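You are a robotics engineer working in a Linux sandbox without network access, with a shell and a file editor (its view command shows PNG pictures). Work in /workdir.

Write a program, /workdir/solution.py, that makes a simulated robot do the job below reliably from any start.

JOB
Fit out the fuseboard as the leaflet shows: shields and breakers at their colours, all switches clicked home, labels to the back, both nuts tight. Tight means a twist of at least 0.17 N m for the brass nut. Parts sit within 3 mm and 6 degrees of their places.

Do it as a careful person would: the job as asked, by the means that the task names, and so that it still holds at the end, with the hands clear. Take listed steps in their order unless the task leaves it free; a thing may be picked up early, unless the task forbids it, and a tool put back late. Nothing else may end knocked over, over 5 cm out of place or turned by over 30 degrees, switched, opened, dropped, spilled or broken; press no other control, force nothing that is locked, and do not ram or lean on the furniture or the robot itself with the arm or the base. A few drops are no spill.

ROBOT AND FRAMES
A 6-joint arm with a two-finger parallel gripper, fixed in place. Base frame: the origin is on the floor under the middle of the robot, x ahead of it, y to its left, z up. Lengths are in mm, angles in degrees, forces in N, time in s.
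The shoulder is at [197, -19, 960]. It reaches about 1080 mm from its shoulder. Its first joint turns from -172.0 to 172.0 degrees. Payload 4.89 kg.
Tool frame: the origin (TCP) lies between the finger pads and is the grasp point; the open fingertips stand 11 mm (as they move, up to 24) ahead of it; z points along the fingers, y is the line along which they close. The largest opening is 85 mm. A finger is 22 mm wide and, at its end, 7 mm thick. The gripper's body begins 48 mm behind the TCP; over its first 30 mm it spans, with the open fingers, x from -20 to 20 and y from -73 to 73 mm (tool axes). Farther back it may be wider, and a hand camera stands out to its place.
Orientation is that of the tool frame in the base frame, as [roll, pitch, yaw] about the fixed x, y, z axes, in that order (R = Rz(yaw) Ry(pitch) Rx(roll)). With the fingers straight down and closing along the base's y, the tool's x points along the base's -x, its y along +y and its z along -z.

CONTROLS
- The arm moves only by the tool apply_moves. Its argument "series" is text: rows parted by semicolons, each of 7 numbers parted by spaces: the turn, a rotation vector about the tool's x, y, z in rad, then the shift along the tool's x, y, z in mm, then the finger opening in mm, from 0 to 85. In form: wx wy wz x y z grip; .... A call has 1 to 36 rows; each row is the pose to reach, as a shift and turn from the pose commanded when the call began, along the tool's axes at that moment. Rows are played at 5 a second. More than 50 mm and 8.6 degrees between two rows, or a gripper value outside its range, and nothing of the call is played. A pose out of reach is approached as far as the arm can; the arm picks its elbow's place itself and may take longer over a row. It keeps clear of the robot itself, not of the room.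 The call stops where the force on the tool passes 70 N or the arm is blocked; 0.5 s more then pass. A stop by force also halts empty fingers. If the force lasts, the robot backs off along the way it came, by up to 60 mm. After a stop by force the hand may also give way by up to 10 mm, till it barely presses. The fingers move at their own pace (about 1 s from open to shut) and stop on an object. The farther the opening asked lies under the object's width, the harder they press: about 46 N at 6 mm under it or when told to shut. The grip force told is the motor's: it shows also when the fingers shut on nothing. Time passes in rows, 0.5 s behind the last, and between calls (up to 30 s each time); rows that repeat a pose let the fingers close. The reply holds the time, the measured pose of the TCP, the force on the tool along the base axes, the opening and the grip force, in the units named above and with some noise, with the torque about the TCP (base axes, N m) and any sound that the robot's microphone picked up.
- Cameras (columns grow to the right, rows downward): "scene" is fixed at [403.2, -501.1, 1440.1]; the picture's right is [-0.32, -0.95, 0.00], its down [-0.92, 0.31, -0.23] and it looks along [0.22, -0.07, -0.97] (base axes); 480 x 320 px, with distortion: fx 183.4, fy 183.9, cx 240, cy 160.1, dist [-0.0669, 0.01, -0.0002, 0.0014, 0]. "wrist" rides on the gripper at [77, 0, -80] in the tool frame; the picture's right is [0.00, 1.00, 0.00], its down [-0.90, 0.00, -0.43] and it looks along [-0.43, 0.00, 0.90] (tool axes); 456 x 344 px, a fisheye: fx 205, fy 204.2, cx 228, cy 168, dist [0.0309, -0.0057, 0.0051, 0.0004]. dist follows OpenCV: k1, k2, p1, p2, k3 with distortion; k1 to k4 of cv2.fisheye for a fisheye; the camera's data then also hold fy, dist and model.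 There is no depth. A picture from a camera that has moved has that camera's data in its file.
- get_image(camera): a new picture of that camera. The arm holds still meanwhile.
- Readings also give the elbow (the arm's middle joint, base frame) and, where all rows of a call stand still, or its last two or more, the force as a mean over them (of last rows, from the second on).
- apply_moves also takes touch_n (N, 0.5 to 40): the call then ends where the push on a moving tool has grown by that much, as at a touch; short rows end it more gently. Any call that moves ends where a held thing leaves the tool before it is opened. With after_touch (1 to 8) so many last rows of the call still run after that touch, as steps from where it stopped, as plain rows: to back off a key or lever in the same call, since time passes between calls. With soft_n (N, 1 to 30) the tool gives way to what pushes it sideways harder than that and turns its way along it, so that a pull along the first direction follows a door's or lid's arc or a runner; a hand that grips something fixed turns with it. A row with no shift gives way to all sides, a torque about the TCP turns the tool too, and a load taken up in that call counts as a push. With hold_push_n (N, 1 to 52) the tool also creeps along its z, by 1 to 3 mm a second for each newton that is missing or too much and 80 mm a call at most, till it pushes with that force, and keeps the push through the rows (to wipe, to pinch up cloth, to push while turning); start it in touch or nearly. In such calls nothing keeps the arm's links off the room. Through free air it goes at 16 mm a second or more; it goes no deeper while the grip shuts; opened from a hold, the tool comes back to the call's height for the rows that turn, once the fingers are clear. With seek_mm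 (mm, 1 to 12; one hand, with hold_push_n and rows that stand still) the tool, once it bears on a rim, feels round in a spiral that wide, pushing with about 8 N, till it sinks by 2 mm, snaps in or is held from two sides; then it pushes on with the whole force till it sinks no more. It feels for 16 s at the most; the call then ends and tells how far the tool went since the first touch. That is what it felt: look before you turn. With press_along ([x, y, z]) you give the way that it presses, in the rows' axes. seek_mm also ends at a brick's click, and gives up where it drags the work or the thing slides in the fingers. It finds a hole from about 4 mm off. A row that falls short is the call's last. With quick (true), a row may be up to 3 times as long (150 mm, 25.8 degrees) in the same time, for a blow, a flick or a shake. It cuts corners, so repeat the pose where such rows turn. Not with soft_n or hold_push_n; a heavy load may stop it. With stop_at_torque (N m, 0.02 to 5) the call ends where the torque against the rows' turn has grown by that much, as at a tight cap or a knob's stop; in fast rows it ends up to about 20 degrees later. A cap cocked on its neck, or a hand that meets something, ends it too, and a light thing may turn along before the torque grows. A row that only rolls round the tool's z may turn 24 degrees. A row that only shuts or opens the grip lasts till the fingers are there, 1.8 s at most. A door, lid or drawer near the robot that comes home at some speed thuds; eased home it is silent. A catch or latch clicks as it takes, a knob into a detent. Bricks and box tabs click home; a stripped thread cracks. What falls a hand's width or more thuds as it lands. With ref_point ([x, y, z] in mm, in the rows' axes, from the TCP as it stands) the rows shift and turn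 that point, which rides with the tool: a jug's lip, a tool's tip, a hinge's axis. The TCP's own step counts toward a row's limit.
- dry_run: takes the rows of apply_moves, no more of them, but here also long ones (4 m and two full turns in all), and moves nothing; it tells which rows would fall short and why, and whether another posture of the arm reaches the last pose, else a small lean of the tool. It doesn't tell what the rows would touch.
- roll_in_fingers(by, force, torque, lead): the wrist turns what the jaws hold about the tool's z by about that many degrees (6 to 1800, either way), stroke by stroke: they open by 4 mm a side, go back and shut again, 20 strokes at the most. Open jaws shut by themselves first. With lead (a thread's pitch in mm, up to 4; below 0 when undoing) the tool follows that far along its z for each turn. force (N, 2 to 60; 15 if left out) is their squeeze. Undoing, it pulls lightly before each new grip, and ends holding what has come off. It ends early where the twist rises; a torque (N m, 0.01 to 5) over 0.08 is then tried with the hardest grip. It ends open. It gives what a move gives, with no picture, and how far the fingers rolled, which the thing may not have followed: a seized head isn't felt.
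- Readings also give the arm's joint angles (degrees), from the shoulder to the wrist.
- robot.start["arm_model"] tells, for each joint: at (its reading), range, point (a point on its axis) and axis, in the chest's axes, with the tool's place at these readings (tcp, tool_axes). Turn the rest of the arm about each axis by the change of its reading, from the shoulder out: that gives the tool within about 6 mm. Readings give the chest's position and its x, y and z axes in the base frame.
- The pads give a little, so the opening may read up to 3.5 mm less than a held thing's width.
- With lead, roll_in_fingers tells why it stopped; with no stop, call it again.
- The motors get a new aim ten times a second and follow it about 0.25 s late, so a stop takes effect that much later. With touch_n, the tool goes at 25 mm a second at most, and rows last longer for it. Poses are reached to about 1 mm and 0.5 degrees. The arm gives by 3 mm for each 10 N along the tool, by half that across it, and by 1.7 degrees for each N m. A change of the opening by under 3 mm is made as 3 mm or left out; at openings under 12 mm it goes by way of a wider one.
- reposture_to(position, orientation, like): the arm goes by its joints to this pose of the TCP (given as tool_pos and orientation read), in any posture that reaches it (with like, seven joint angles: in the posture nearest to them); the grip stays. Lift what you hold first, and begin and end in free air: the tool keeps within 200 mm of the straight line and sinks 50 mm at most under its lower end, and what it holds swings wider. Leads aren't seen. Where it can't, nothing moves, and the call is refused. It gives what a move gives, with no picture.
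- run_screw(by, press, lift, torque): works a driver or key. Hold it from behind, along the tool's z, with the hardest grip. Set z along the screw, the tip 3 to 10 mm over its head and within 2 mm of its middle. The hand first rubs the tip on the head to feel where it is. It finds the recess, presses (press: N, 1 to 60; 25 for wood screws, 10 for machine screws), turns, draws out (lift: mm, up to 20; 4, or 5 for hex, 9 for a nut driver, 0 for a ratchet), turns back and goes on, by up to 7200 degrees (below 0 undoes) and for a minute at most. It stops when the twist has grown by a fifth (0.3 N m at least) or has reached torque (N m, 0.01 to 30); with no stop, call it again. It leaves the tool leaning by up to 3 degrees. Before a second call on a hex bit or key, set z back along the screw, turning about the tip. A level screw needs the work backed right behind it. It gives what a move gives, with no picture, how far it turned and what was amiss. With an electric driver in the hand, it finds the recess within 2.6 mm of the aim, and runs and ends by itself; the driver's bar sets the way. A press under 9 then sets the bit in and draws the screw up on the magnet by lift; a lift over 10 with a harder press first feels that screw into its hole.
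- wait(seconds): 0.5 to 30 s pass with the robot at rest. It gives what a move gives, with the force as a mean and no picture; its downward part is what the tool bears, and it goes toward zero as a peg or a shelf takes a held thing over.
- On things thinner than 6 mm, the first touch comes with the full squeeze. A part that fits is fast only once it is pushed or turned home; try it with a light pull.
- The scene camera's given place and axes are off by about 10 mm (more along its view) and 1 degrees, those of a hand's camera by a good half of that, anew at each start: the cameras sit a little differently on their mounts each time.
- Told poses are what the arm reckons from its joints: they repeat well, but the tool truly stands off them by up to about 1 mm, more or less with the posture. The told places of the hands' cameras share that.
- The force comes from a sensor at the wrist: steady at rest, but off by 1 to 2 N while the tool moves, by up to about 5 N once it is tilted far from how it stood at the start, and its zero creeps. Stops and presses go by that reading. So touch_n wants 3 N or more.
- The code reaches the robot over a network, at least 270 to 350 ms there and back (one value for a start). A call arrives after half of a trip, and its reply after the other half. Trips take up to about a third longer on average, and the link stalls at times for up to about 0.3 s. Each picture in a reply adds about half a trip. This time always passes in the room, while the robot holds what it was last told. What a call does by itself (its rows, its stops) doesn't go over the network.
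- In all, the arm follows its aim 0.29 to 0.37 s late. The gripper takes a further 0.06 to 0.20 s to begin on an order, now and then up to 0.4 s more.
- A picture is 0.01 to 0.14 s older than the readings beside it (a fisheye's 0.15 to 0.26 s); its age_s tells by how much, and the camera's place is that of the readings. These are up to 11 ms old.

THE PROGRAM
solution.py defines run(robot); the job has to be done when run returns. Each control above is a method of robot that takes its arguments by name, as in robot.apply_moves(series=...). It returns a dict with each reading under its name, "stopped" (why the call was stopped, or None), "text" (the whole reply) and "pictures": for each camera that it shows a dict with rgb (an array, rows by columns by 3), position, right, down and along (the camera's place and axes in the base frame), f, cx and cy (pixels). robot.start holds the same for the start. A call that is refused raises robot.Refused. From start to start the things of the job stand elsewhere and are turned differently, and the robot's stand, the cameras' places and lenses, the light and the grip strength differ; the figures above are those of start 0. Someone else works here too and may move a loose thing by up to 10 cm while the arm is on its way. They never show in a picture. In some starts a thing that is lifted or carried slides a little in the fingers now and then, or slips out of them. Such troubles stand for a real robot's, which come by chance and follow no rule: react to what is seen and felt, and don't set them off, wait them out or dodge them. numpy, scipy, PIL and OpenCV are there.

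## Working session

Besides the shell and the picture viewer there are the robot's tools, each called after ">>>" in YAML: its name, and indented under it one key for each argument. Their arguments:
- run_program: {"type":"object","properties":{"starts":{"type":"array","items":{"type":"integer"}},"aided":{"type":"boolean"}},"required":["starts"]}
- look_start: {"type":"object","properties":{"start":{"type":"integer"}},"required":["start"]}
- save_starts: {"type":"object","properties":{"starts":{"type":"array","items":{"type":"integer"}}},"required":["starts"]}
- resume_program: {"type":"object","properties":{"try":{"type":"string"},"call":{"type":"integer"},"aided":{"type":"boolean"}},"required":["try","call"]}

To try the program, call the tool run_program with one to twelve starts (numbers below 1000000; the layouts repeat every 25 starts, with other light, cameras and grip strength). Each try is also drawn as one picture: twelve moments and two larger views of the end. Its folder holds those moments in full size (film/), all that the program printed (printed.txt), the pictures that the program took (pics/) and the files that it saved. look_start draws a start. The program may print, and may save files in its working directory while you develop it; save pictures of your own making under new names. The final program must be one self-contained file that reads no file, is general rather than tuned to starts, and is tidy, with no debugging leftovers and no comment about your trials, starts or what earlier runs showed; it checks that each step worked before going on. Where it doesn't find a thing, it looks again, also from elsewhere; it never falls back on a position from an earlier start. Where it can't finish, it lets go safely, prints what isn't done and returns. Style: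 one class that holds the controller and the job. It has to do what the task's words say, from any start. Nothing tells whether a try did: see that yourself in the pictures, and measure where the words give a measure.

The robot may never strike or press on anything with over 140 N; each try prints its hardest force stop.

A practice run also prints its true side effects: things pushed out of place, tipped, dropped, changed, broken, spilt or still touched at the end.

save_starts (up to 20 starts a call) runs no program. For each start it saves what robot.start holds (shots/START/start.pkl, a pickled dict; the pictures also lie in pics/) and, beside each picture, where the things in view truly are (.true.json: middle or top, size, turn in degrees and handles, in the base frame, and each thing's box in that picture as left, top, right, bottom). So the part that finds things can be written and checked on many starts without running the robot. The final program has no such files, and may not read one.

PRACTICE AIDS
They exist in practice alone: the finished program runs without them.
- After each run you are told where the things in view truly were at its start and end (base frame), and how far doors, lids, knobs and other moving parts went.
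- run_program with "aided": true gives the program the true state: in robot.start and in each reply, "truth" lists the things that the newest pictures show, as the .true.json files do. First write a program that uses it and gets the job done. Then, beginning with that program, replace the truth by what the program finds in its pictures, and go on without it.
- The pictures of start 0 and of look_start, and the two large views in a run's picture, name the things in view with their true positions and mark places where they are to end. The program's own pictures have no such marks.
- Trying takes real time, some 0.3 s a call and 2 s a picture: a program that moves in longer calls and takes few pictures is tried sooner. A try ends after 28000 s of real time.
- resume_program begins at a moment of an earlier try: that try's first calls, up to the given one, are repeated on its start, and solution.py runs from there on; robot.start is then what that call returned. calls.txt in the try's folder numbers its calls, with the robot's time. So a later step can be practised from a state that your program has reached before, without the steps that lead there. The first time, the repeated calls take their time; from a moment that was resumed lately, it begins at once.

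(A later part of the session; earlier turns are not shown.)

View /tmp/m0.png

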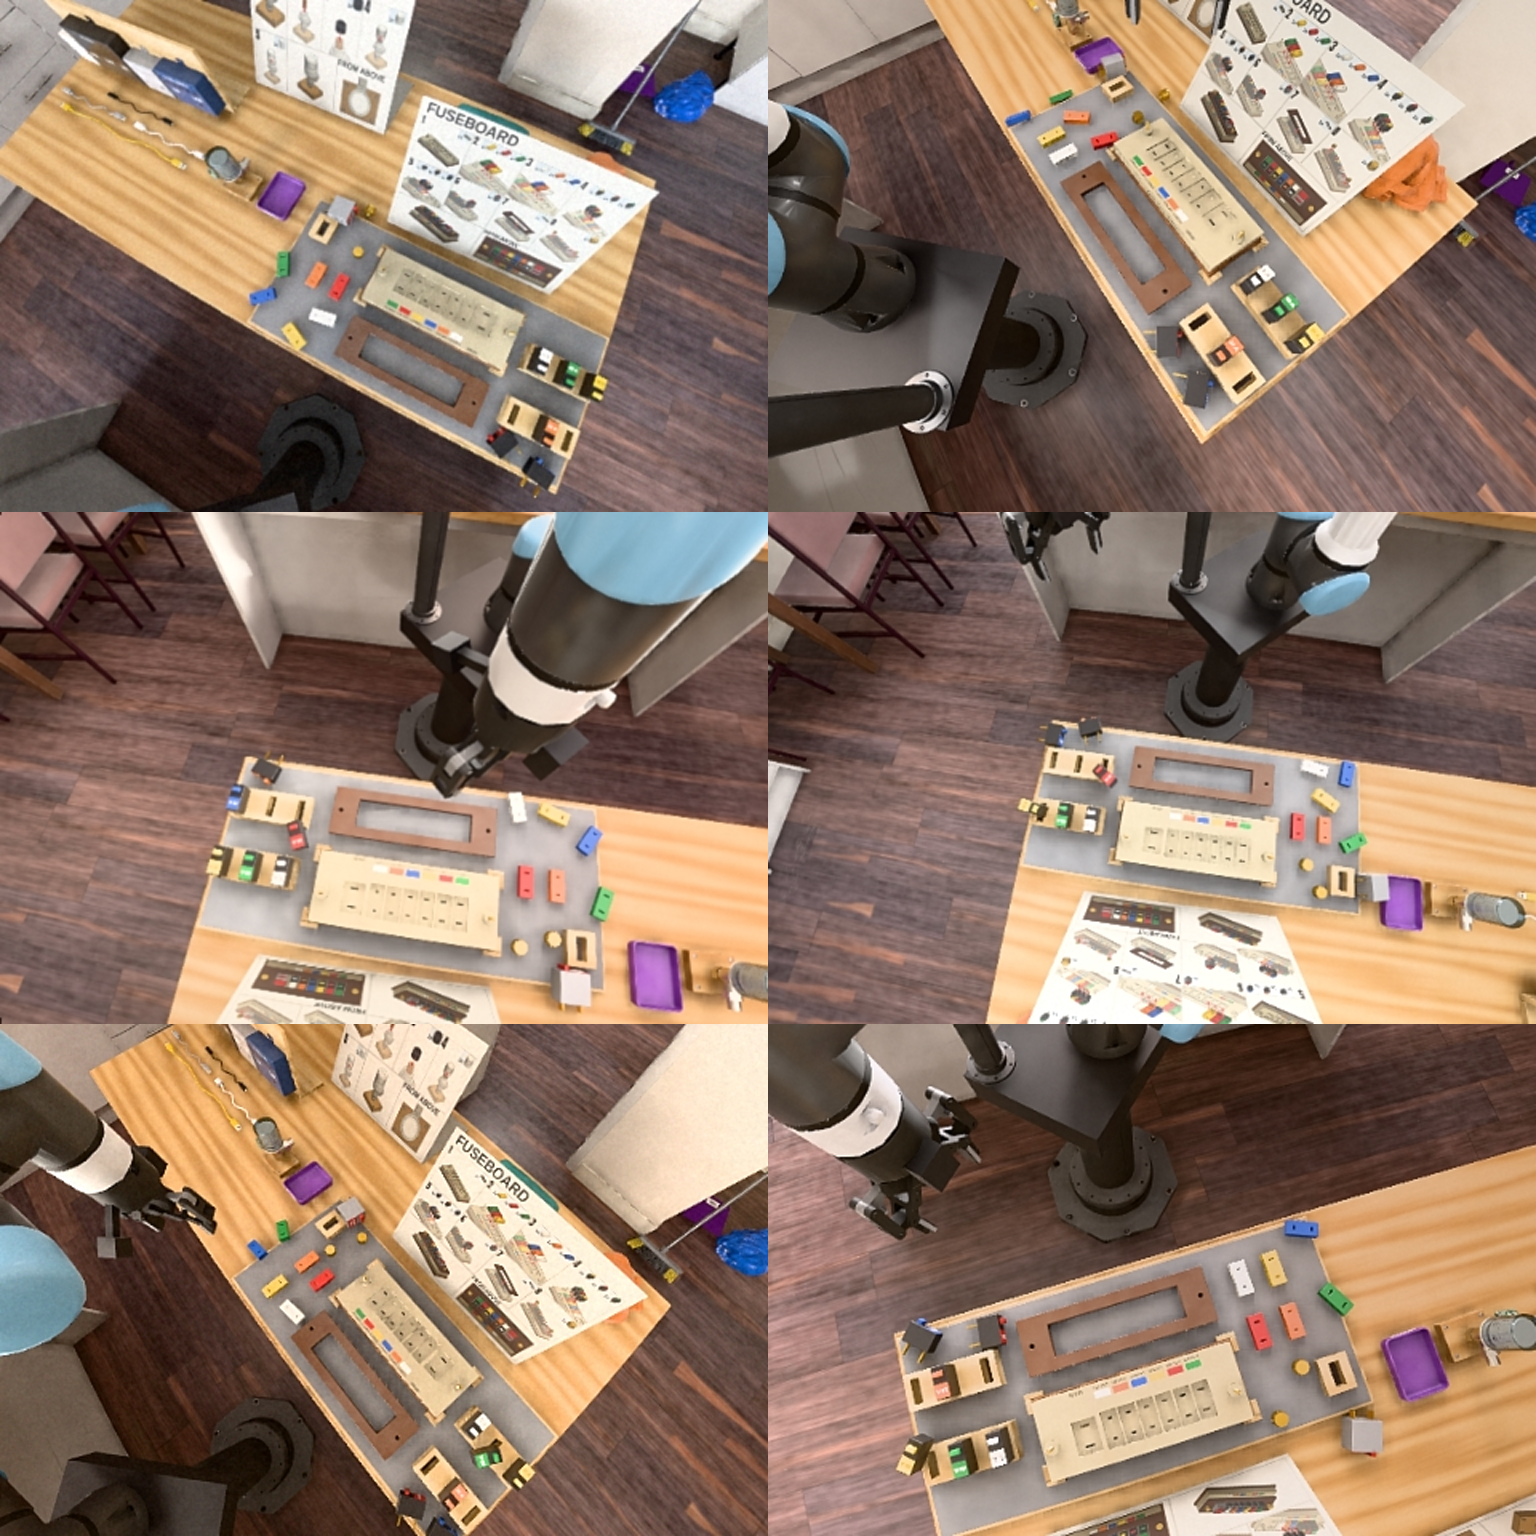

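View /tmp/m1.png

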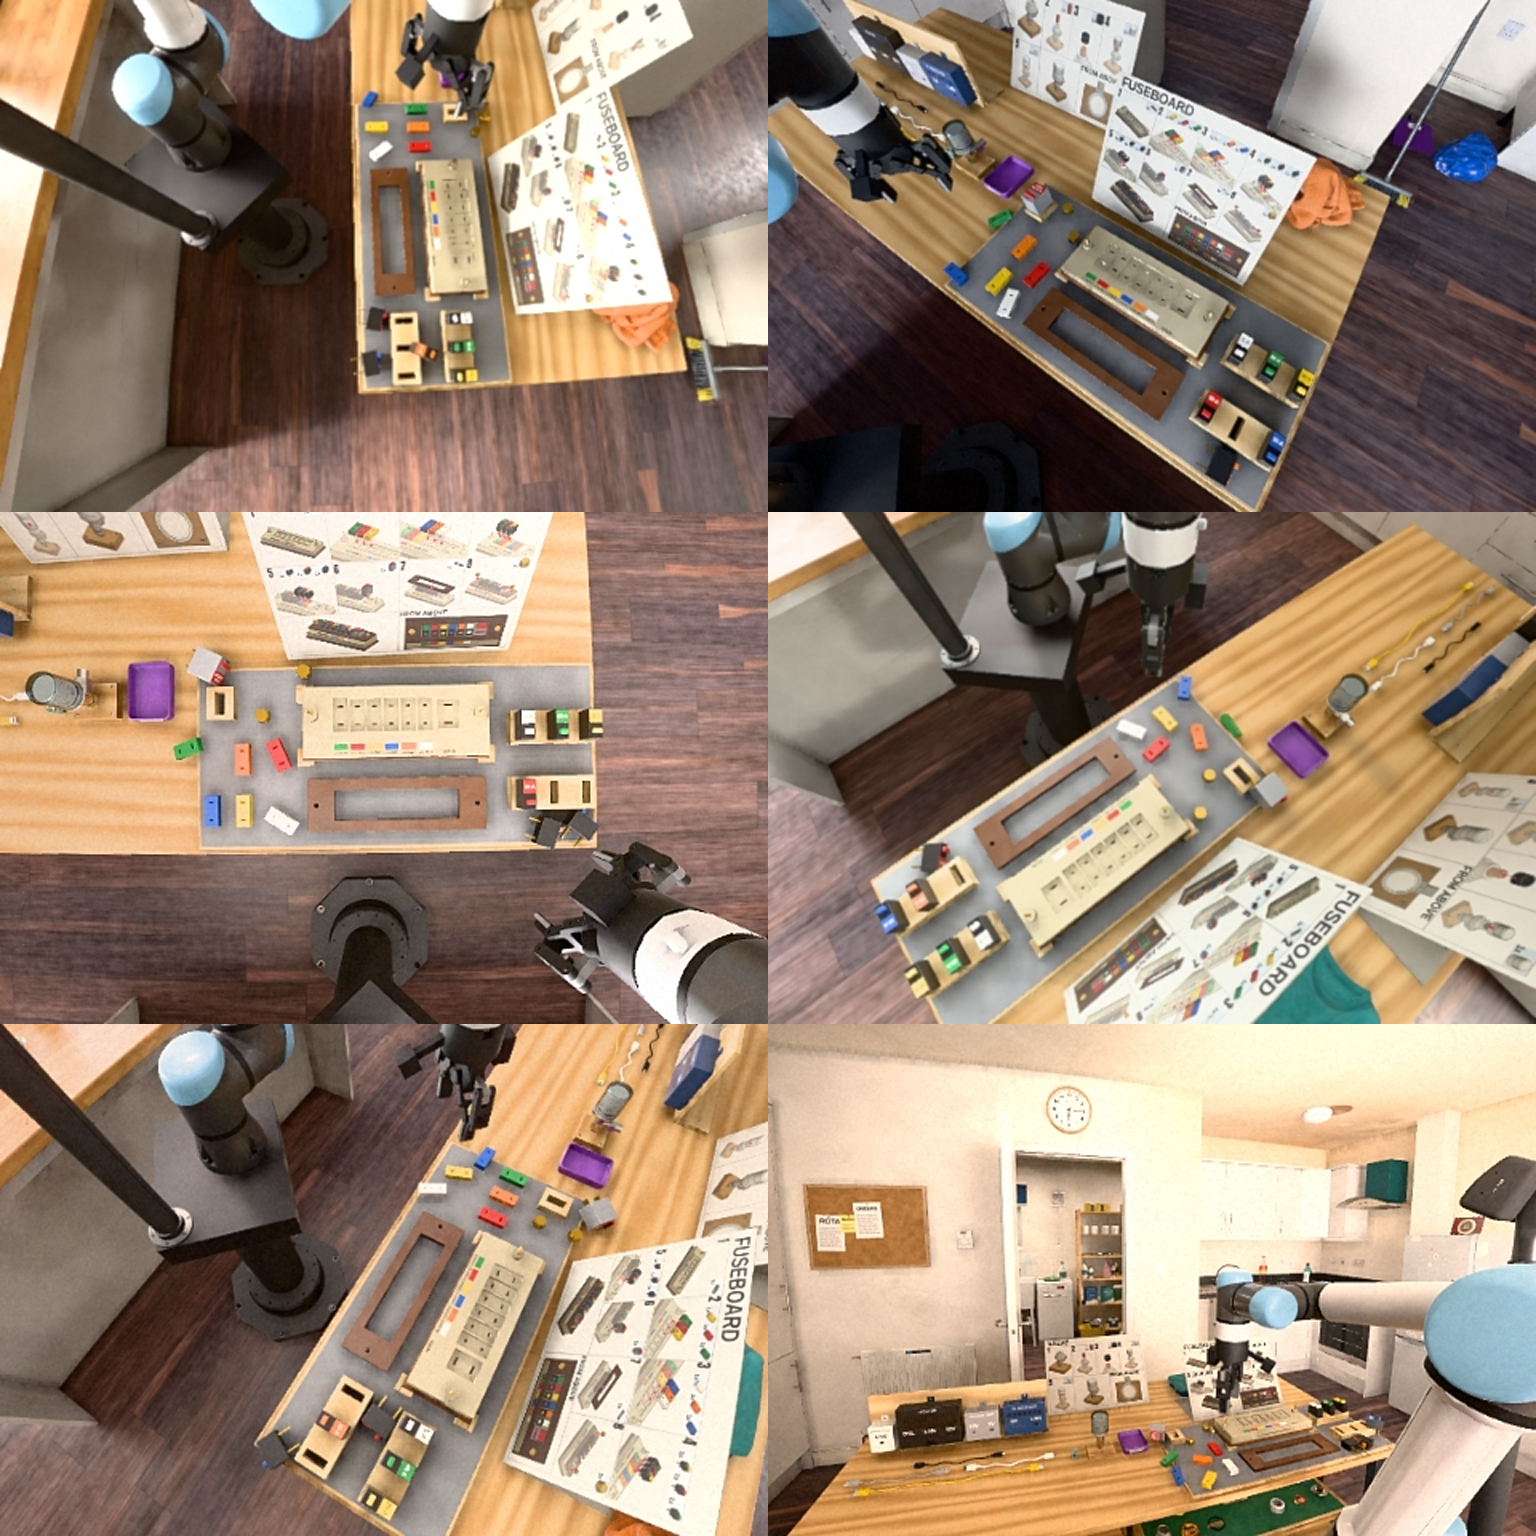

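>>> save_starts:
  starts: [12,13,14,15,16,17,18,19,20,21,22,23,24,25,26,50]

```text
shots/12: start.pkl, pics/000_scene.true.json, pics/000_wrist.true.json
shots/13: start.pkl, pics/000_scene.true.json, pics/000_wrist.true.json
shots/14: start.pkl, pics/000_scene.true.json, pics/000_wrist.true.json
shots/15: start.pkl, pics/000_scene.true.json, pics/000_wrist.true.json
shots/16: start.pkl, pics/000_scene.true.json, pics/000_wrist.true.json
shots/17: start.pkl, pics/000_scene.true.json, pics/000_wrist.true.json
shots/18: start.pkl, pics/000_scene.true.json, pics/000_wrist.true.json
shots/19: start.pkl, pics/000_scene.true.json, pics/000_wrist.true.json
shots/20: start.pkl, pics/000_scene.true.json, pics/000_wrist.true.json
shots/21: start.pkl, pics/000_scene.true.json, pics/000_wrist.true.json
shots/22: start.pkl, pics/000_scene.true.json, pics/000_wrist.true.json
shots/23: start.pkl, pics/000_scene.true.json, pics/000_wrist.true.json
shots/24: start.pkl, pics/000_scene.true.json, pics/000_wrist.true.json
shots/25: start.pkl, pics/000_scene.true.json, pics/000_wrist.true.json
shots/26: start.pkl, pics/000_scene.true.json, pics/000_wrist.true.json
shots/50: start.pkl, pics/000_scene.true.json, pics/000_wrist.true.json
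```

>>> look_start:
  start: 8

```text
time: 0.0
tool_pos: [159.3, -547.3, 1043.1]
orientation: [180.0, 0.0, 180.0]
contact_force: [0.0, 0.2, -0.1]
wrist_torque: [-0.02, 0.0, 0.0]
finger_gap: 85.2
gripper_force: 0.1
joint angles: [-93.7, 8.1, 0.0, 96.0, 104.1, 90.0, -93.6]
elbow: [62.9, -59.9, 1381.1]
chest position: [-0.1, 0.0, 960.0]
chest axes: [[1.0, 0.0002, 0.0], [-0.0002, 1.0, 0.0], [0.0, 0.0, 1.0]]
pictures: runs/003_start8/pics/000_scene.png, runs/003_start8/pics/000_wrist.png
```

```bash
cd /workdir; python3 -c "
import cv2, numpy as np
L=list(range(12,27))+[50]
for g in range(2):
    ims=[cv2.imread('shots/%d/pics/000_scene.png'%s) for s in L[g*8:g*8+8]]
    ims.append(ims[0]*0)
    cv2.imwrite('/tmp/m%d.png'%g,np.vstack([np.hstack(ims[i:i+3]) for i in (0,3,6)]))
"
python3 -c "
import json,pickle,numpy as np
c,s_=np.cos(np.radians(-135)),np.sin(np.radians(-135))
for s in list(range(27))+[50]:
    d=pickle.load(open('shots/%d/start.pkl'%s,'rb'))
    T={}
    for cam in ('scene','wrist'):
        t=json.load(open('shots/%d/pics/000_%s.true.json'%(s,cam)))
        for x in t['things']: T[(x['name'],tuple(x['centre']))]=x
    cov=[x for x in T.values() if x['name']=='cover frame'][0]
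    print('==',s,d['tool_pos'],'cover',cov['centre'],cov['yaw'],len(T), d['pictures']['scene']['position'])
    out=[]
    for x in T.values():
        if x is cov: continue
        v=np.array(x['centre'][:2])-cov['centre'][:2]
        u=(v[0]*c+v[1]*s_, -v[0]*s_+v[1]*c)
        nm=x['name'].replace('-labelled breaker','B').replace(' shield','S').replace('main switch block','MAIN').replace('brass ','')
        yaw=(x['yaw']+135+180)%360-180
        if x['tilt'] or yaw: out.append('%s(%d,%d,%d|%d,%d)'%(nm,u[0],u[1],x['centre'][2],yaw,x['tilt']))
    if s>=12 or True: print('   ',' '.join(out))
"
```

```text
== 0 [121.9, -536.3, 1073.4] cover [305.0, -506.0, 757.0] -135.0 16 [ 403.2 -501.1 1440.1]
    greenS(-369,73,758|30,0) yellowS(-262,-55,758|-114,0) blueS(-372,-13,758|134,0) whiteS(-224,10,758|-79,0) redB(237,-48,763|36,90) blueB(321,-74,763|-99,90) MAIN(-307,249,770|90,90) nut(-222,177,761|102,0) nut(-249,286,752|-2,88)
== 1 [404.5, -459.3, 1075.4] cover [270.0, -400.0, 757.0] -135.0 16 [  55.1 -499.1 1280.6]
    greenS(-391,67,753|-6,42) redS(-207,85,758|166,0) blueS(-386,-47,756|-23,26) orangeS(-302,66,758|-38,0) redB(217,-54,763|116,90) blueB(304,-57,763|75,90) MAIN(-391,218,767|-180,85) nut(-217,181,761|166,0) nut(-251,278,752|175,88)
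== 2 [342.3, -472.9, 1091.4] cover [305.0, -506.0, 757.0] -135.0 16 [ 395.6 -646.8 1440.7]
    greenS(-373,108,758|-21,0) yellowS(-282,-53,758|-109,0) blueS(-354,-9,758|146,0) whiteS(-205,-57,758|11,0) redB(214,67,786|26,5) orangeB(318,-67,763|128,90) MAIN(-302,257,770|89,90) nut(-274,181,761|114,0) nut(-214,202,761|-30,0)
== 3 [-17.6, -503.0, 1082.8] cover [341.0, -471.0, 757.0] -135.0 16 [ 397.2 -647.9 1440.1]
    greenS(-354,105,758|-59,0) yellowS(-289,17,758|-121,0) blueS(-340,-51,758|169,0) whiteS(-260,-54,758|-102,0) redB(215,38,787|58,0) yellowB(358,130,787|-99,0) blueB(369,-48,763|53,90) orangeB(276,-71,763|-78,90) MAIN(-389,194,768|-180,108) nut(-277,219,761|36,0)
== 4 [600.5, -158.9, 1012.4] cover [376.0, -435.0, 757.0] -135.0 16 [ 404.2 -499.7 1439.3]
    greenS(-395,89,754|69,14) blueS(-395,10,753|96,13) whiteS(-207,-11,758|98,0) greenB(280,112,787|152,0) redB(263,-67,763|-58,90) blueB(342,-59,763|89,90) MAIN(-317,251,770|85,90) nut(-268,147,761|19,0)
== 5 [125.4, -439.0, 1020.0] cover [341.0, -471.0, 757.0] -135.0 16 [ 398.7 -497.7 1439.9]
    greenS(-371,73,758|-151,0) blueS(-357,-60,758|69,0) redB(214,-45,763|26,90) yellowB(358,111,787|-38,0) blueB(330,-64,763|-162,90) MAIN(-335,295,759|74,90) nut(-271,162,761|161,0) nut(-210,231,761|-46,0)
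== 6 [379.9, -465.0, 1059.6] cover [234.0, -506.0, 757.0] -135.0 16 [  52.4 -647.9 1440.1]
    yellowS(-289,-25,758|-1,0) blueS(-386,-41,757|69,19) whiteS(-216,-16,758|38,0) redB(216,-56,763|110,90) blueB(317,-70,763|-75,90) orangeB(292,52,787|155,13) MAIN(-369,255,770|131,90) nut(-263,241,761|-117,0) nut(-316,279,752|-174,88)
== 7 [483.9, -344.4, 1012.5] cover [234.0, -577.0, 757.0] -135.0 16 [  56.9 -651.4 1441.4]
    greenS(-392,115,754|-34,18) redS(-214,51,758|-4,0) yellowS(-273,-4,758|-1,0) blueS(-368,-47,758|-96,0) whiteS(-219,-30,758|-161,0) orangeB(285,-49,763|84,90) nut(-202,167,761|-28,0) nut(-265,221,761|-7,0)
== 8 [159.3, -547.3, 1043.1] cover [341.0, -471.0, 757.0] -135.0 16 [ 400.  -500.1 1439.7]
    greenS(-393,108,755|105,15) redS(-217,92,758|23,0) whiteS(-213,-28,758|57,0) blueB(337,-51,763|98,90) orangeB(268,-55,763|-166,90) MAIN(-347,261,770|86,90) nut(-168,246,761|42,0)
== 9 [376.2, -305.3, 1046.9] cover [199.0, -471.0, 757.0] -135.0 16 [ 399.3 -644.4 1440.8]
    greenS(-392,91,753|-10,45) redS(-225,36,758|97,0) blueS(-371,-43,758|134,0) orangeS(-314,70,758|151,0) whiteS(-211,-31,758|28,0) redB(257,-49,763|47,90) MAIN(-343,247,772|90,98) nut(-272,151,761|-65,0) nut(-206,199,761|30,0)
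== 10 [448.3, -248.3, 1021.8] cover [340.0, -400.0, 757.0] -135.0 16 [ 221.6 -644.4 1440.9]
    yellowS(-294,-24,758|20,0) blueS(-363,9,758|-95,0) whiteS(-225,-55,758|28,0) redB(235,79,763|101,90) blueB(363,-48,763|-13,90) MAIN(-345,280,767|90,99) nut(-261,178,761|-150,0) nut(-269,255,761|95,0)
== 11 [416.6, -135.0, 1071.5] cover [305.0, -506.0, 757.0] -135.0 16 [ 227.   636.7 1453. ]
    greenS(-384,86,757|108,20) yellowS(-311,-41,758|136,0) blueS(-388,6,754|172,34) orangeS(-291,46,758|-115,0) redB(213,-52,763|102,90) blueB(356,-11,787|43,0) orangeB(273,-44,763|68,90) MAIN(-378,226,770|176,90) nut(-287,146,761|-104,0) nut(-200,206,761|116,0)
== 12 [463.7, -355.2, 1031.7] cover [376.0, -435.0, 757.0] -135.0 16 [  59.8 -650.3 1283.3]
    greenS(-388,106,756|-111,17) yellowS(-280,-48,758|-87,0) blueS(-368,-50,758|104,0) whiteS(-257,28,758|97,0) redB(233,-43,763|104,90) blueB(324,-61,763|21,90) orangeB(253,71,784|93,0) MAIN(-374,239,770|164,90) nut(-205,152,761|-94,0) nut(-272,210,761|-145,0)
== 13 [245.9, -393.7, 1011.3] cover [305.0, -506.0, 757.0] -135.0 16 [  50.9 -645.8 1440.3]
    blueS(-369,16,758|113,0) redB(193,-36,765|-63,95) orangeB(296,-58,763|89,90) MAIN(-272,223,770|58,90) nut(-214,151,761|23,0) nut(-214,215,761|26,0)
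== 14 [451.2, -350.8, 1073.4] cover [228.0, -426.0, 757.0] -127.0 16 [  52.5 -644.9 1440.8]
    greenS(-389,98,754|-148,18) yellowS(-303,-34,758|1,0) blueS(-389,13,755|-79,16) whiteS(-226,25,758|-74,0) redB(233,-39,763|45,90) blueB(342,-31,763|84,90) orangeB(309,91,763|83,90) MAIN(-305,197,791|-122,0) nut(-243,207,761|171,0) nut(-282,267,761|137,0)
== 15 [218.5, -506.9, 1003.5] cover [305.0, -506.0, 757.0] -135.0 16 [ 222.1 -646.8 1280.2]
    greenS(-376,120,758|85,0) yellowS(-309,-34,758|-22,0) blueS(-388,-23,755|160,25) orangeS(-301,97,758|-131,0) whiteS(-250,-53,758|-159,0) redB(228,33,787|-3,0) orangeB(254,-69,763|94,90) MAIN(-393,212,767|-180,72) nut(-277,222,761|96,0)
== 16 [440.9, -204.6, 1075.4] cover [392.0, -430.0, 757.0] 50.0 16 [  56.6 -645.4 1442.1]
    greenS(-369,90,757|-132,22) blueS(-369,-18,757|-107,20) orangeS(-265,93,758|11,0) whiteS(-199,-21,758|-175,0) blueB(371,65,763|60,90) orangeB(314,-81,763|-102,90) MAIN(-376,238,767|-180,106) nut(-206,176,761|-121,0) nut(-178,237,761|149,0)
== 17 [20.7, -453.1, 1003.9] cover [376.0, -435.0, 757.0] -135.0 16 [ 220.3 -644.  1440.9]
    greenS(-391,108,755|-143,18) blueS(-362,-60,758|-117,0) orangeS(-322,111,758|-20,0) redB(162,7,775|-176,90) blueB(342,74,763|92,90) orangeB(295,-41,763|75,90) MAIN(-308,254,771|90,98) nut(-273,144,761|-93,0) nut(-174,255,761|98,0)
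== 18 [563.0, -20.9, 1012.0] cover [376.0, -435.0, 757.0] -135.0 16 [ 222.1 -643.  1441.6]
    greenS(-377,72,758|-48,0) yellowS(-289,-36,758|-133,0) blueS(-374,-55,758|169,0) orangeS(-280,73,758|9,0) redB(204,-40,763|85,90) blueB(329,-60,763|-171,90) MAIN(-299,119,778|-83,65) nut(-280,233,761|-41,0)
== 19 [457.5, -302.1, 1019.4] cover [270.0, -541.0, 757.0] -135.0 16 [ 398.7 -645.7 1440.3]
    greenS(-376,83,758|112,0) blueS(-373,5,758|-14,0) orangeS(-288,113,758|-40,0) orangeB(277,-67,763|98,90) MAIN(-368,248,770|121,90) nut(-214,212,761|-94,0) nut(-302,260,761|150,0)
== 20 [548.6, -47.7, 1078.8] cover [376.0, -435.0, 757.0] -135.0 16 [  60.1 -650.  1442.5]
    greenS(-383,102,757|78,21) blueS(-395,-30,754|114,14) orangeS(-296,108,758|-158,0) redB(228,71,786|162,4) MAIN(-335,255,770|95,90)
== 21 [552.5, -95.9, 1077.7] cover [283.0, -460.0, 757.0] -131.0 16 [ 407.   487.4 1450.2]
    greenS(-425,84,755|138,17) yellowS(-326,2,758|-51,0) blueS(-408,-2,758|113,0) orangeB(232,-53,763|-164,90) MAIN(-422,205,768|-180,88) nut(-236,184,761|141,0) nut(-320,225,761|139,0)
== 22 [527.6, -213.0, 1036.3] cover [341.0, -400.0, 757.0] -135.0 16 [ 220.  -643.  1441.5]
    redS(-207,77,758|-12,0) blueS(-348,14,758|78,0) greenB(286,139,787|-3,0) redB(270,-55,763|-161,90) orangeB(287,78,773|-56,69) MAIN(-271,227,770|83,90) nut(-197,168,761|-179,0) nut(-135,254,761|-87,0)
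== 23 [490.9, -154.7, 1013.5] cover [305.0, -506.0, 757.0] -135.0 16 [  55.4 -497.1 1441. ]
    blueS(-360,-63,758|114,0) redB(209,-11,787|32,0) yellowB(359,138,787|91,0) blueB(352,-41,763|52,90) orangeB(276,-53,763|60,90) MAIN(-263,280,766|90,101) nut(-241,152,761|91,0) nut(-193,242,761|-13,0)
== 24 [137.6, -518.5, 1091.0] cover [270.0, -400.0, 757.0] -135.0 16 [ 398.4 -496.5 1440.2]
    greenS(-384,43,757|-100,20) yellowS(-296,-50,758|-145,0) blueS(-388,-28,755|146,21) blueB(335,-49,763|63,90) orangeB(255,-62,763|-40,90) MAIN(-386,170,769|-180,110) nut(-284,202,761|-101,0) nut(-223,253,761|-162,0)
== 25 [209.1, -400.3, 1089.4] cover [305.0, -506.0, 757.0] -135.0 16 [ 399.4 -498.9 1439.7]
    greenS(-369,73,758|30,0) yellowS(-262,-55,758|-114,0) blueS(-372,-13,758|134,0) whiteS(-224,10,758|-79,0) redB(237,-48,763|36,90) blueB(321,-74,763|-99,90) MAIN(-307,249,770|90,90) nut(-222,177,761|102,0) nut(-249,286,752|-2,88)
== 26 [203.0, -437.0, 1009.2] cover [270.0, -400.0, 757.0] -135.0 16 [ 398.2 -643.9 1441.1]
    greenS(-390,67,753|-6,42) redS(-207,85,758|166,0) blueS(-386,-47,756|-23,26) orangeS(-302,66,758|-38,0) redB(217,-54,763|116,90) blueB(304,-57,763|75,90) MAIN(-391,218,767|-180,85) nut(-217,181,761|166,0) nut(-251,278,752|175,88)
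== 50 [471.5, -332.0, 1084.9] cover [305.0, -506.0, 757.0] -135.0 16 [  56.8 -498.9 1441.4]
    greenS(-369,73,758|30,0) yellowS(-262,-55,758|-114,0) blueS(-372,-13,758|134,0) whiteS(-224,10,758|-79,0) redB(237,-48,763|36,90) blueB(321,-74,763|-99,90) MAIN(-307,249,770|90,90) nut(-222,177,761|102,0) nut(-249,286,752|-2,88)
```

View /workdir/runs/003_start8/pics/000_scene.png

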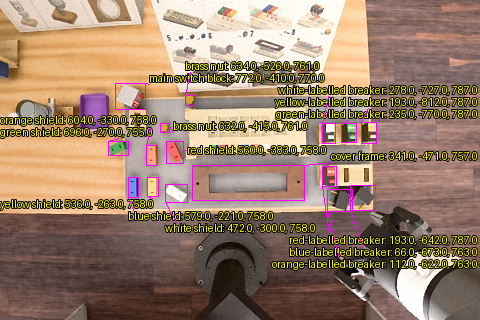

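View /tmp/m0.png

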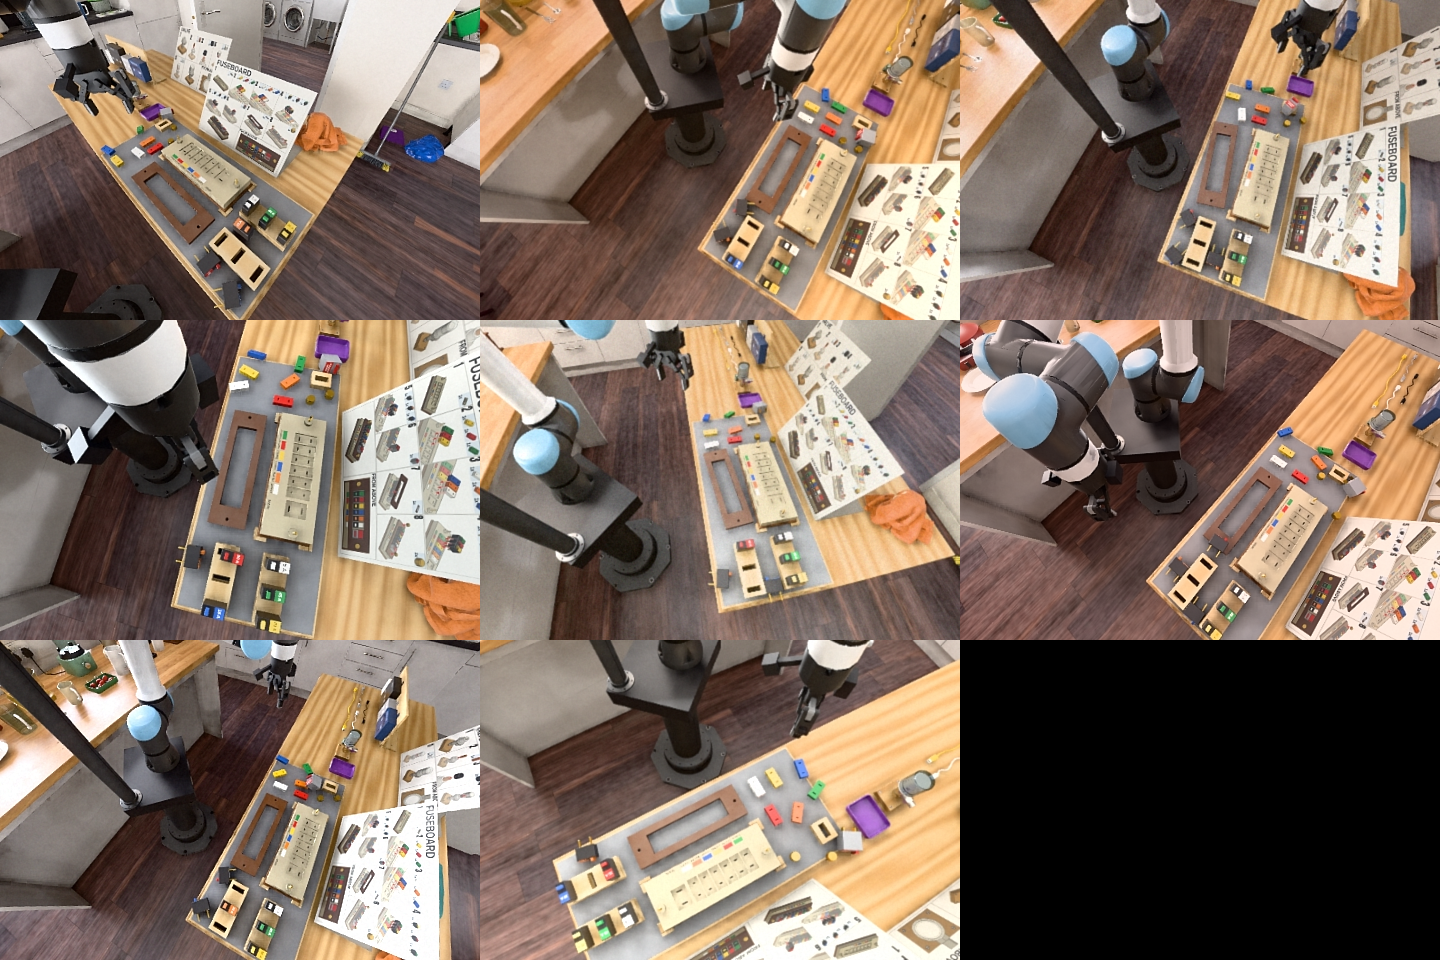

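View /tmp/m1.png

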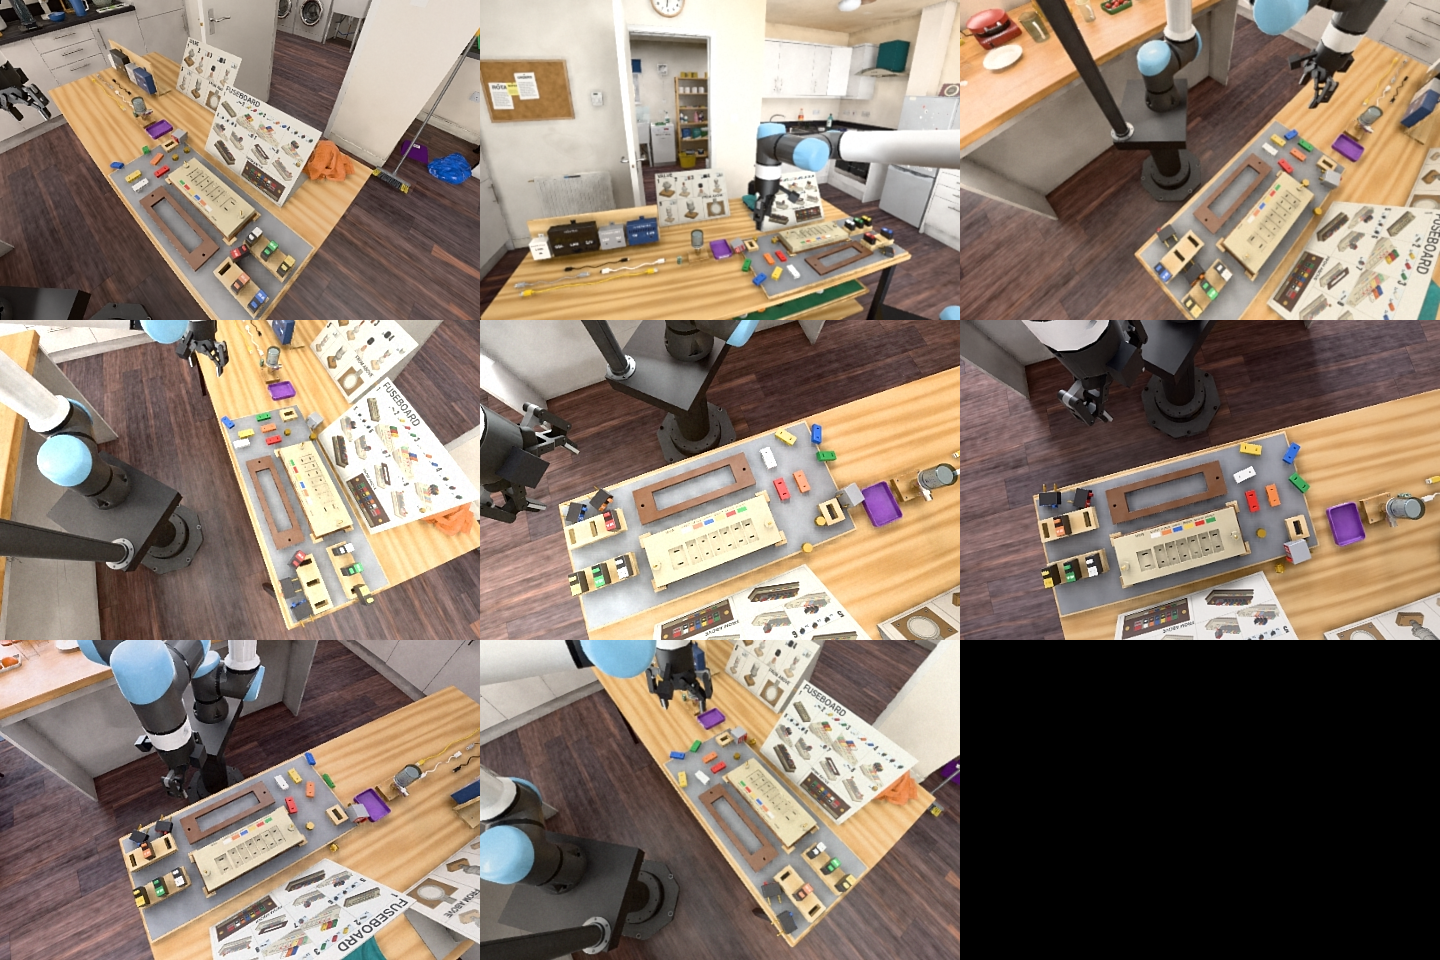

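```bash
mkdir -p /workdir/dev && cd /workdir && cat > dev/lib0.py <<'EOF'
import numpy as np, pickle, os, time
from scipy.spatial.transform import Rotation as Rot
def T_(R,p):
    T=np.eye(4); T[:3,:3]=R; T[:3,3]=p; return T
def pose_of(r):
    return T_(Rot.from_euler('xyz',r['orientation'],degrees=True).as_matrix(),r['tool_pos'])
def rz(a): return Rot.from_euler('z',a,degrees=True).as_matrix()
def rx(a): return Rot.from_euler('x',a,degrees=True).as_matrix()
def ry(a): return Rot.from_euler('y',a,degrees=True).as_matrix()
inv=np.linalg.inv
DOWN=np.diag([1.,-1,-1])
class Arm:
    def __init__(s,robot):
        s.r=robot; s.last=robot.start; s.cmd=pose_of(robot.start); s.grip=min(85,robot.start['finger_gap']); s.n=0
    def rows(s,poses,grips):
        out=[]
        for P,g in zip(poses,grips):
            D=inv(s.cmd)@P
            out.append(' '.join('%.5f'%v for v in Rot.from_matrix(D[:3,:3]).as_rotvec())+' '+' '.join('%.3f'%v for v in D[:3,3])+' %.2f'%g)
        return '; '.join(out)
    def path(s,A,B,step=45,ang=8):
        w=Rot.from_matrix(A[:3,:3].T@B[:3,:3]).as_rotvec()
        n=int(max(1,np.ceil(np.linalg.norm(B[:3,3]-A[:3,3])/step),np.ceil(np.degrees(np.linalg.norm(w))/ang)))
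        return [T_(A[:3,:3]@Rot.from_rotvec(w*k/n).as_matrix(),A[:3,3]+(B[:3,3]-A[:3,3])*k/n) for k in range(1,n+1)]
    def go(s,*targets,grip=None,step=45,ang=8,hold=1,**kw):
        if grip is not None: s.grip=grip
        P=[];A=s.cmd
        for B in targets:
            P+=s.path(A,B,step,ang);A=B
        P+=[A]*hold
        while P:
            c,P=P[:36],P[36:]
            s.last=s.r.apply_moves(series=s.rows(c,[s.grip]*len(c)),**kw)
            s.cmd=c[-1]
            if s.last['stopped']:
                print('STOPPED',s.last['stopped']); s.cmd=pose_of(s.last); break
        return s.last
    def shot(s,name,cam='wrist'):
        r=s.r.get_image(camera=cam)
        pickle.dump(r,open(name+'.pkl','wb'))
        return r
EOF
cat > solution.py <<'EOF'
import sys, os
sys.path.insert(0,'/workdir/dev')
print(os.getcwd(), os.path.exists('/workdir/dev/lib0.py'))
from lib0 import *
def run(robot):
    a=Arm(robot)
    cov=[t for t in robot.start['truth'] if t['name']=='cover frame'][0]
    S=T_(rz(-135),[cov['centre'][0],cov['centre'][1],751])
    def cam(pos,tilt,yaw=-90):
        # camera at pos (station frame); tool x heading yaw; camera axis tilted from the vertical by tilt
        R=rz(yaw)@DOWN@ry(-(tilt-25.5))
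        return S@T_(R,np.array(pos)-R@np.array([77,0,-80]))
    r=a.go(cam([0,0,380],25.5)); print(r['text']); print(r.keys())
    t=time.time()
    r=a.shot('top'); print(time.time()-t, r['text']); print(r.keys())
    k=0
    for pos in ([-110,170,330],[0,170,330],[110,170,330],[110,150,220],[0,150,220],[-110,150,220]):
        r=a.go(cam(pos,85)); print(r['tool_pos'],a.cmd[:3,3],r['joint angles'],r['time'])
        a.shot('leaf%d'%k);k+=1
EOF
```

```text
(no output)
```

>>> run_program:
  starts: [0]
  aided: true

```text
start 0: the program ran to its end; ended at 18 s after 14 calls; force stops 0; side effects: none; picture: runs/004_start0/film.png
truly, at the start (base frame, mm): green shield middle [618.0, -297.0, 758.0], turned -105.0 degrees; red shield middle [526.0, -408.0, 758.0], turned -135.0 degrees; yellow shield middle [451.0, -281.0, 758.0], turned 111.0 degrees; blue shield middle [559.0, -233.0, 758.0], turned -1.0 degrees; orange shield middle [568.0, -366.0, 758.0], turned -135.0 degrees; white shield middle [471.0, -355.0, 758.0], turned 146.0 degrees; cover frame middle [305.0, -506.0, 757.0], turned -135.0 degrees; green-labelled breaker middle [200.0, -805.0, 787.0], turned -135.0 degrees; red-labelled breaker middle [103.0, -640.0, 763.0], turned -99.0 degrees; yellow-labelled breaker middle [157.0, -847.0, 787.0], turned -135.0 degrees; blue-labelled breaker middle [25.0, -681.0, 763.0], turned 126.0 degrees; orange-labelled breaker middle [115.0, -720.0, 787.0], turned -135.0 degrees; white-labelled breaker middle [242.0, -763.0, 787.0], turned -135.0 degrees; main switch block middle [699.0, -465.0, 770.0], turned -45.0 degrees; brass nut middle [588.0, -474.0, 761.0], turned -33.0 degrees; brass nut middle [684.0, -532.0, 752.0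], turned -137.0 degrees
truly, at the end (base frame, mm): green shield middle [618.0, -297.0, 758.0], turned -105.0 degrees; red shield middle [526.0, -408.0, 758.0], turned -135.0 degrees; yellow shield middle [451.0, -281.0, 758.0], turned 111.0 degrees; blue shield middle [559.0, -233.0, 758.0], turned -1.0 degrees; orange shield middle [568.0, -366.0, 758.0], turned -135.0 degrees; white shield middle [471.0, -355.0, 758.0], turned 146.0 degrees; cover frame middle [305.0, -506.0, 757.0], turned -135.0 degrees; green-labelled breaker middle [200.0, -805.0, 787.0], turned -135.0 degrees; red-labelled breaker middle [103.0, -640.0, 763.0], turned -99.0 degrees; yellow-labelled breaker middle [157.0, -847.0, 787.0], turned -135.0 degrees; blue-labelled breaker middle [25.0, -681.0, 763.0], turned 126.0 degrees; orange-labelled breaker middle [115.0, -720.0, 787.0], turned -135.0 degrees; white-labelled breaker middle [242.0, -763.0, 787.0], turned -135.0 degrees; main switch block middle [699.0, -465.0, 770.0], turned -45.0 degrees; brass nut middle [588.0, -474.0, 761.0], turned -33.0 degrees; brass nut middle [684.0, -532.0, 752.0], turned -137.0 degrees
/workdir/runs/004_start0 True
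time: 2.3
tool_pos: [359.8, -560.3, 1050.5]
orientation: [179.9, 0.1, 135.0]
contact_force: [-0.3, -0.2, 0.3]
wrist_torque: [0.0, -0.04, 0.02]
finger_gap: 85.2
gripper_force: 0.1
joint angles: [-74.1, 18.6, 0.0, 81.8, 100.4, 89.9, -29.0]
elbow: [103.8, -128.0, 1363.2]
joints allow a turn about the tool's z of: [200.0, -140.0]
chest position: [0.0, 0.0, 959.9]
chest axes: [[1.0, 0.0001, 0.0], [-0.0001, 1.0, 0.0], [0.0, 0.0, 1.0]]
dict_keys(['stopped', 'text', 'time', 'tool_pos', 'orientation', 'contact_force', 'wrist_torque', 'finger_gap', 'gripper_force', 'joint angles', 'elbow', "joints allow a turn about the tool's z of", 'chest position', 'chest axes', 'truth', 'pictures'])
1.1475169658660889 taken
dict_keys(['stopped', 'text', 'taken', 'truth', 'pictures'])
[579.0, -624.7, 1107.1] [ 579.36505851 -624.80156665 1106.74237632] [-64.8, 27.3, 0.0, 92.0, 177.2, 73.3, -10.3] 5.6
[500.8, -703.1, 1107.3] [ 501.58331258 -702.58331258 1106.74237632] [-74.4, 29.6, 0.0, 88.0, 173.5, 65.3, -15.9] 7.9
[423.5, -780.5, 1106.8] [ 423.80156665 -780.36505851 1106.74237632] [-82.6, 34.2, 0.0, 80.3, 167.8, 58.5, -21.3] 10.2
[409.3, -766.4, 996.7] [ 409.65943102 -766.22292288  996.74237632] [-83.7, 39.8, 0.0, 89.3, 182.0, 57.6, -22.1] 12.5
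[487.3, -688.8, 996.8] [ 487.44117695 -688.44117695  996.74237632] [-75.2, 36.1, 0.0, 96.7, 188.5, 64.6, -16.4] 14.8
[565.2, -611.0, 996.7] [ 565.22292288 -610.65943102  996.74237632] [-65.5, 34.2, 0.0, 100.7, 192.6, 72.8, -10.7] 17.1
```

```bash
cd /workdir; ls runs/004_start0 runs/004_start0/*/ | head -70; cat runs/004_start0/calls.txt | cut -c1-200; python3 -c "
import pickle,cv2,numpy as np
ims=[cv2.resize(pickle.load(open('runs/004_start0/leaf%d.pkl'%k,'rb'))['pictures']['wrist']['rgb'][::-1,::-1,::-1],None,fx=1.7,fy=1.7,interpolation=cv2.INTER_CUBIC) for k in range(6)]
cv2.imwrite('/tmp/a.png',np.vstack([np.hstack(ims[i:i+2]) for i in (0,2,4)]))
r=pickle.load(open('runs/004_start0/top.pkl','rb'))
print(r['truth'][0], {k:v for k,v in r['pictures']['wrist'].items() if k!='rgb'})
"
```

```text
runs/004_start0:
calls.txt
film
film.png
leaf0.pkl
leaf1.pkl
leaf2.pkl
leaf3.pkl
leaf4.pkl
leaf5.pkl
pics
printed.txt
solution.py
top.pkl

runs/004_start0/film/:
00_0s.png
01_0s.png
02_6s.png
03_6s.png
04_6s.png
05_6s.png
06_13s.png
07_13s.png
08_13s.png
09_13s.png
10_18s.png
11_18s.png

runs/004_start0/pics/:
000_scene.json
000_scene.png
000_wrist.json
000_wrist.png
002_wrist.json
002_wrist.png
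005_wrist.json
005_wrist.png
007_wrist.json
007_wrist.png
009_wrist.json
009_wrist.png
012_wrist.json
012_wrist.png
014_wrist.json
014_wrist.png
016_wrist.json
016_wrist.png
1 2.3 s apply_moves
2 2.6 s get_image
3 5.6 s apply_moves
4 5.9 s get_image
5 7.9 s apply_moves
6 8.2 s get_image
7 10.2 s apply_moves
8 10.5 s get_image
9 12.5 s apply_moves
10 12.8 s get_image
11 14.8 s apply_moves
12 15.1 s get_image
13 17.1 s apply_moves
14 17.4 s get_image
{'name': 'green shield', 'centre': [618.0, -297.0, 758.0], 'size': [26.0, 58.0, 14.0], 'yaw': -105.0, 'tilt': 0, 'foot_top_z': [751.0, 765.0]} {'position': array([ 304.7, -507.3, 1130.7]), 'right': array([0.7067, 0.7075, 0.0028]), 'down': array([ 0.6371, -0.6381,  0.4323]), 'along': array([ 0.3076, -0.3038, -0.9017]), 'f': 205.0, 'cx': 228.0, 'cy': 168.0, 'fy': 204.2, 'dist': array([ 0.0309, -0.0057,  0.0051,  0.0004]), 'model': 'fisheye', 'age_s': 0.215}
```

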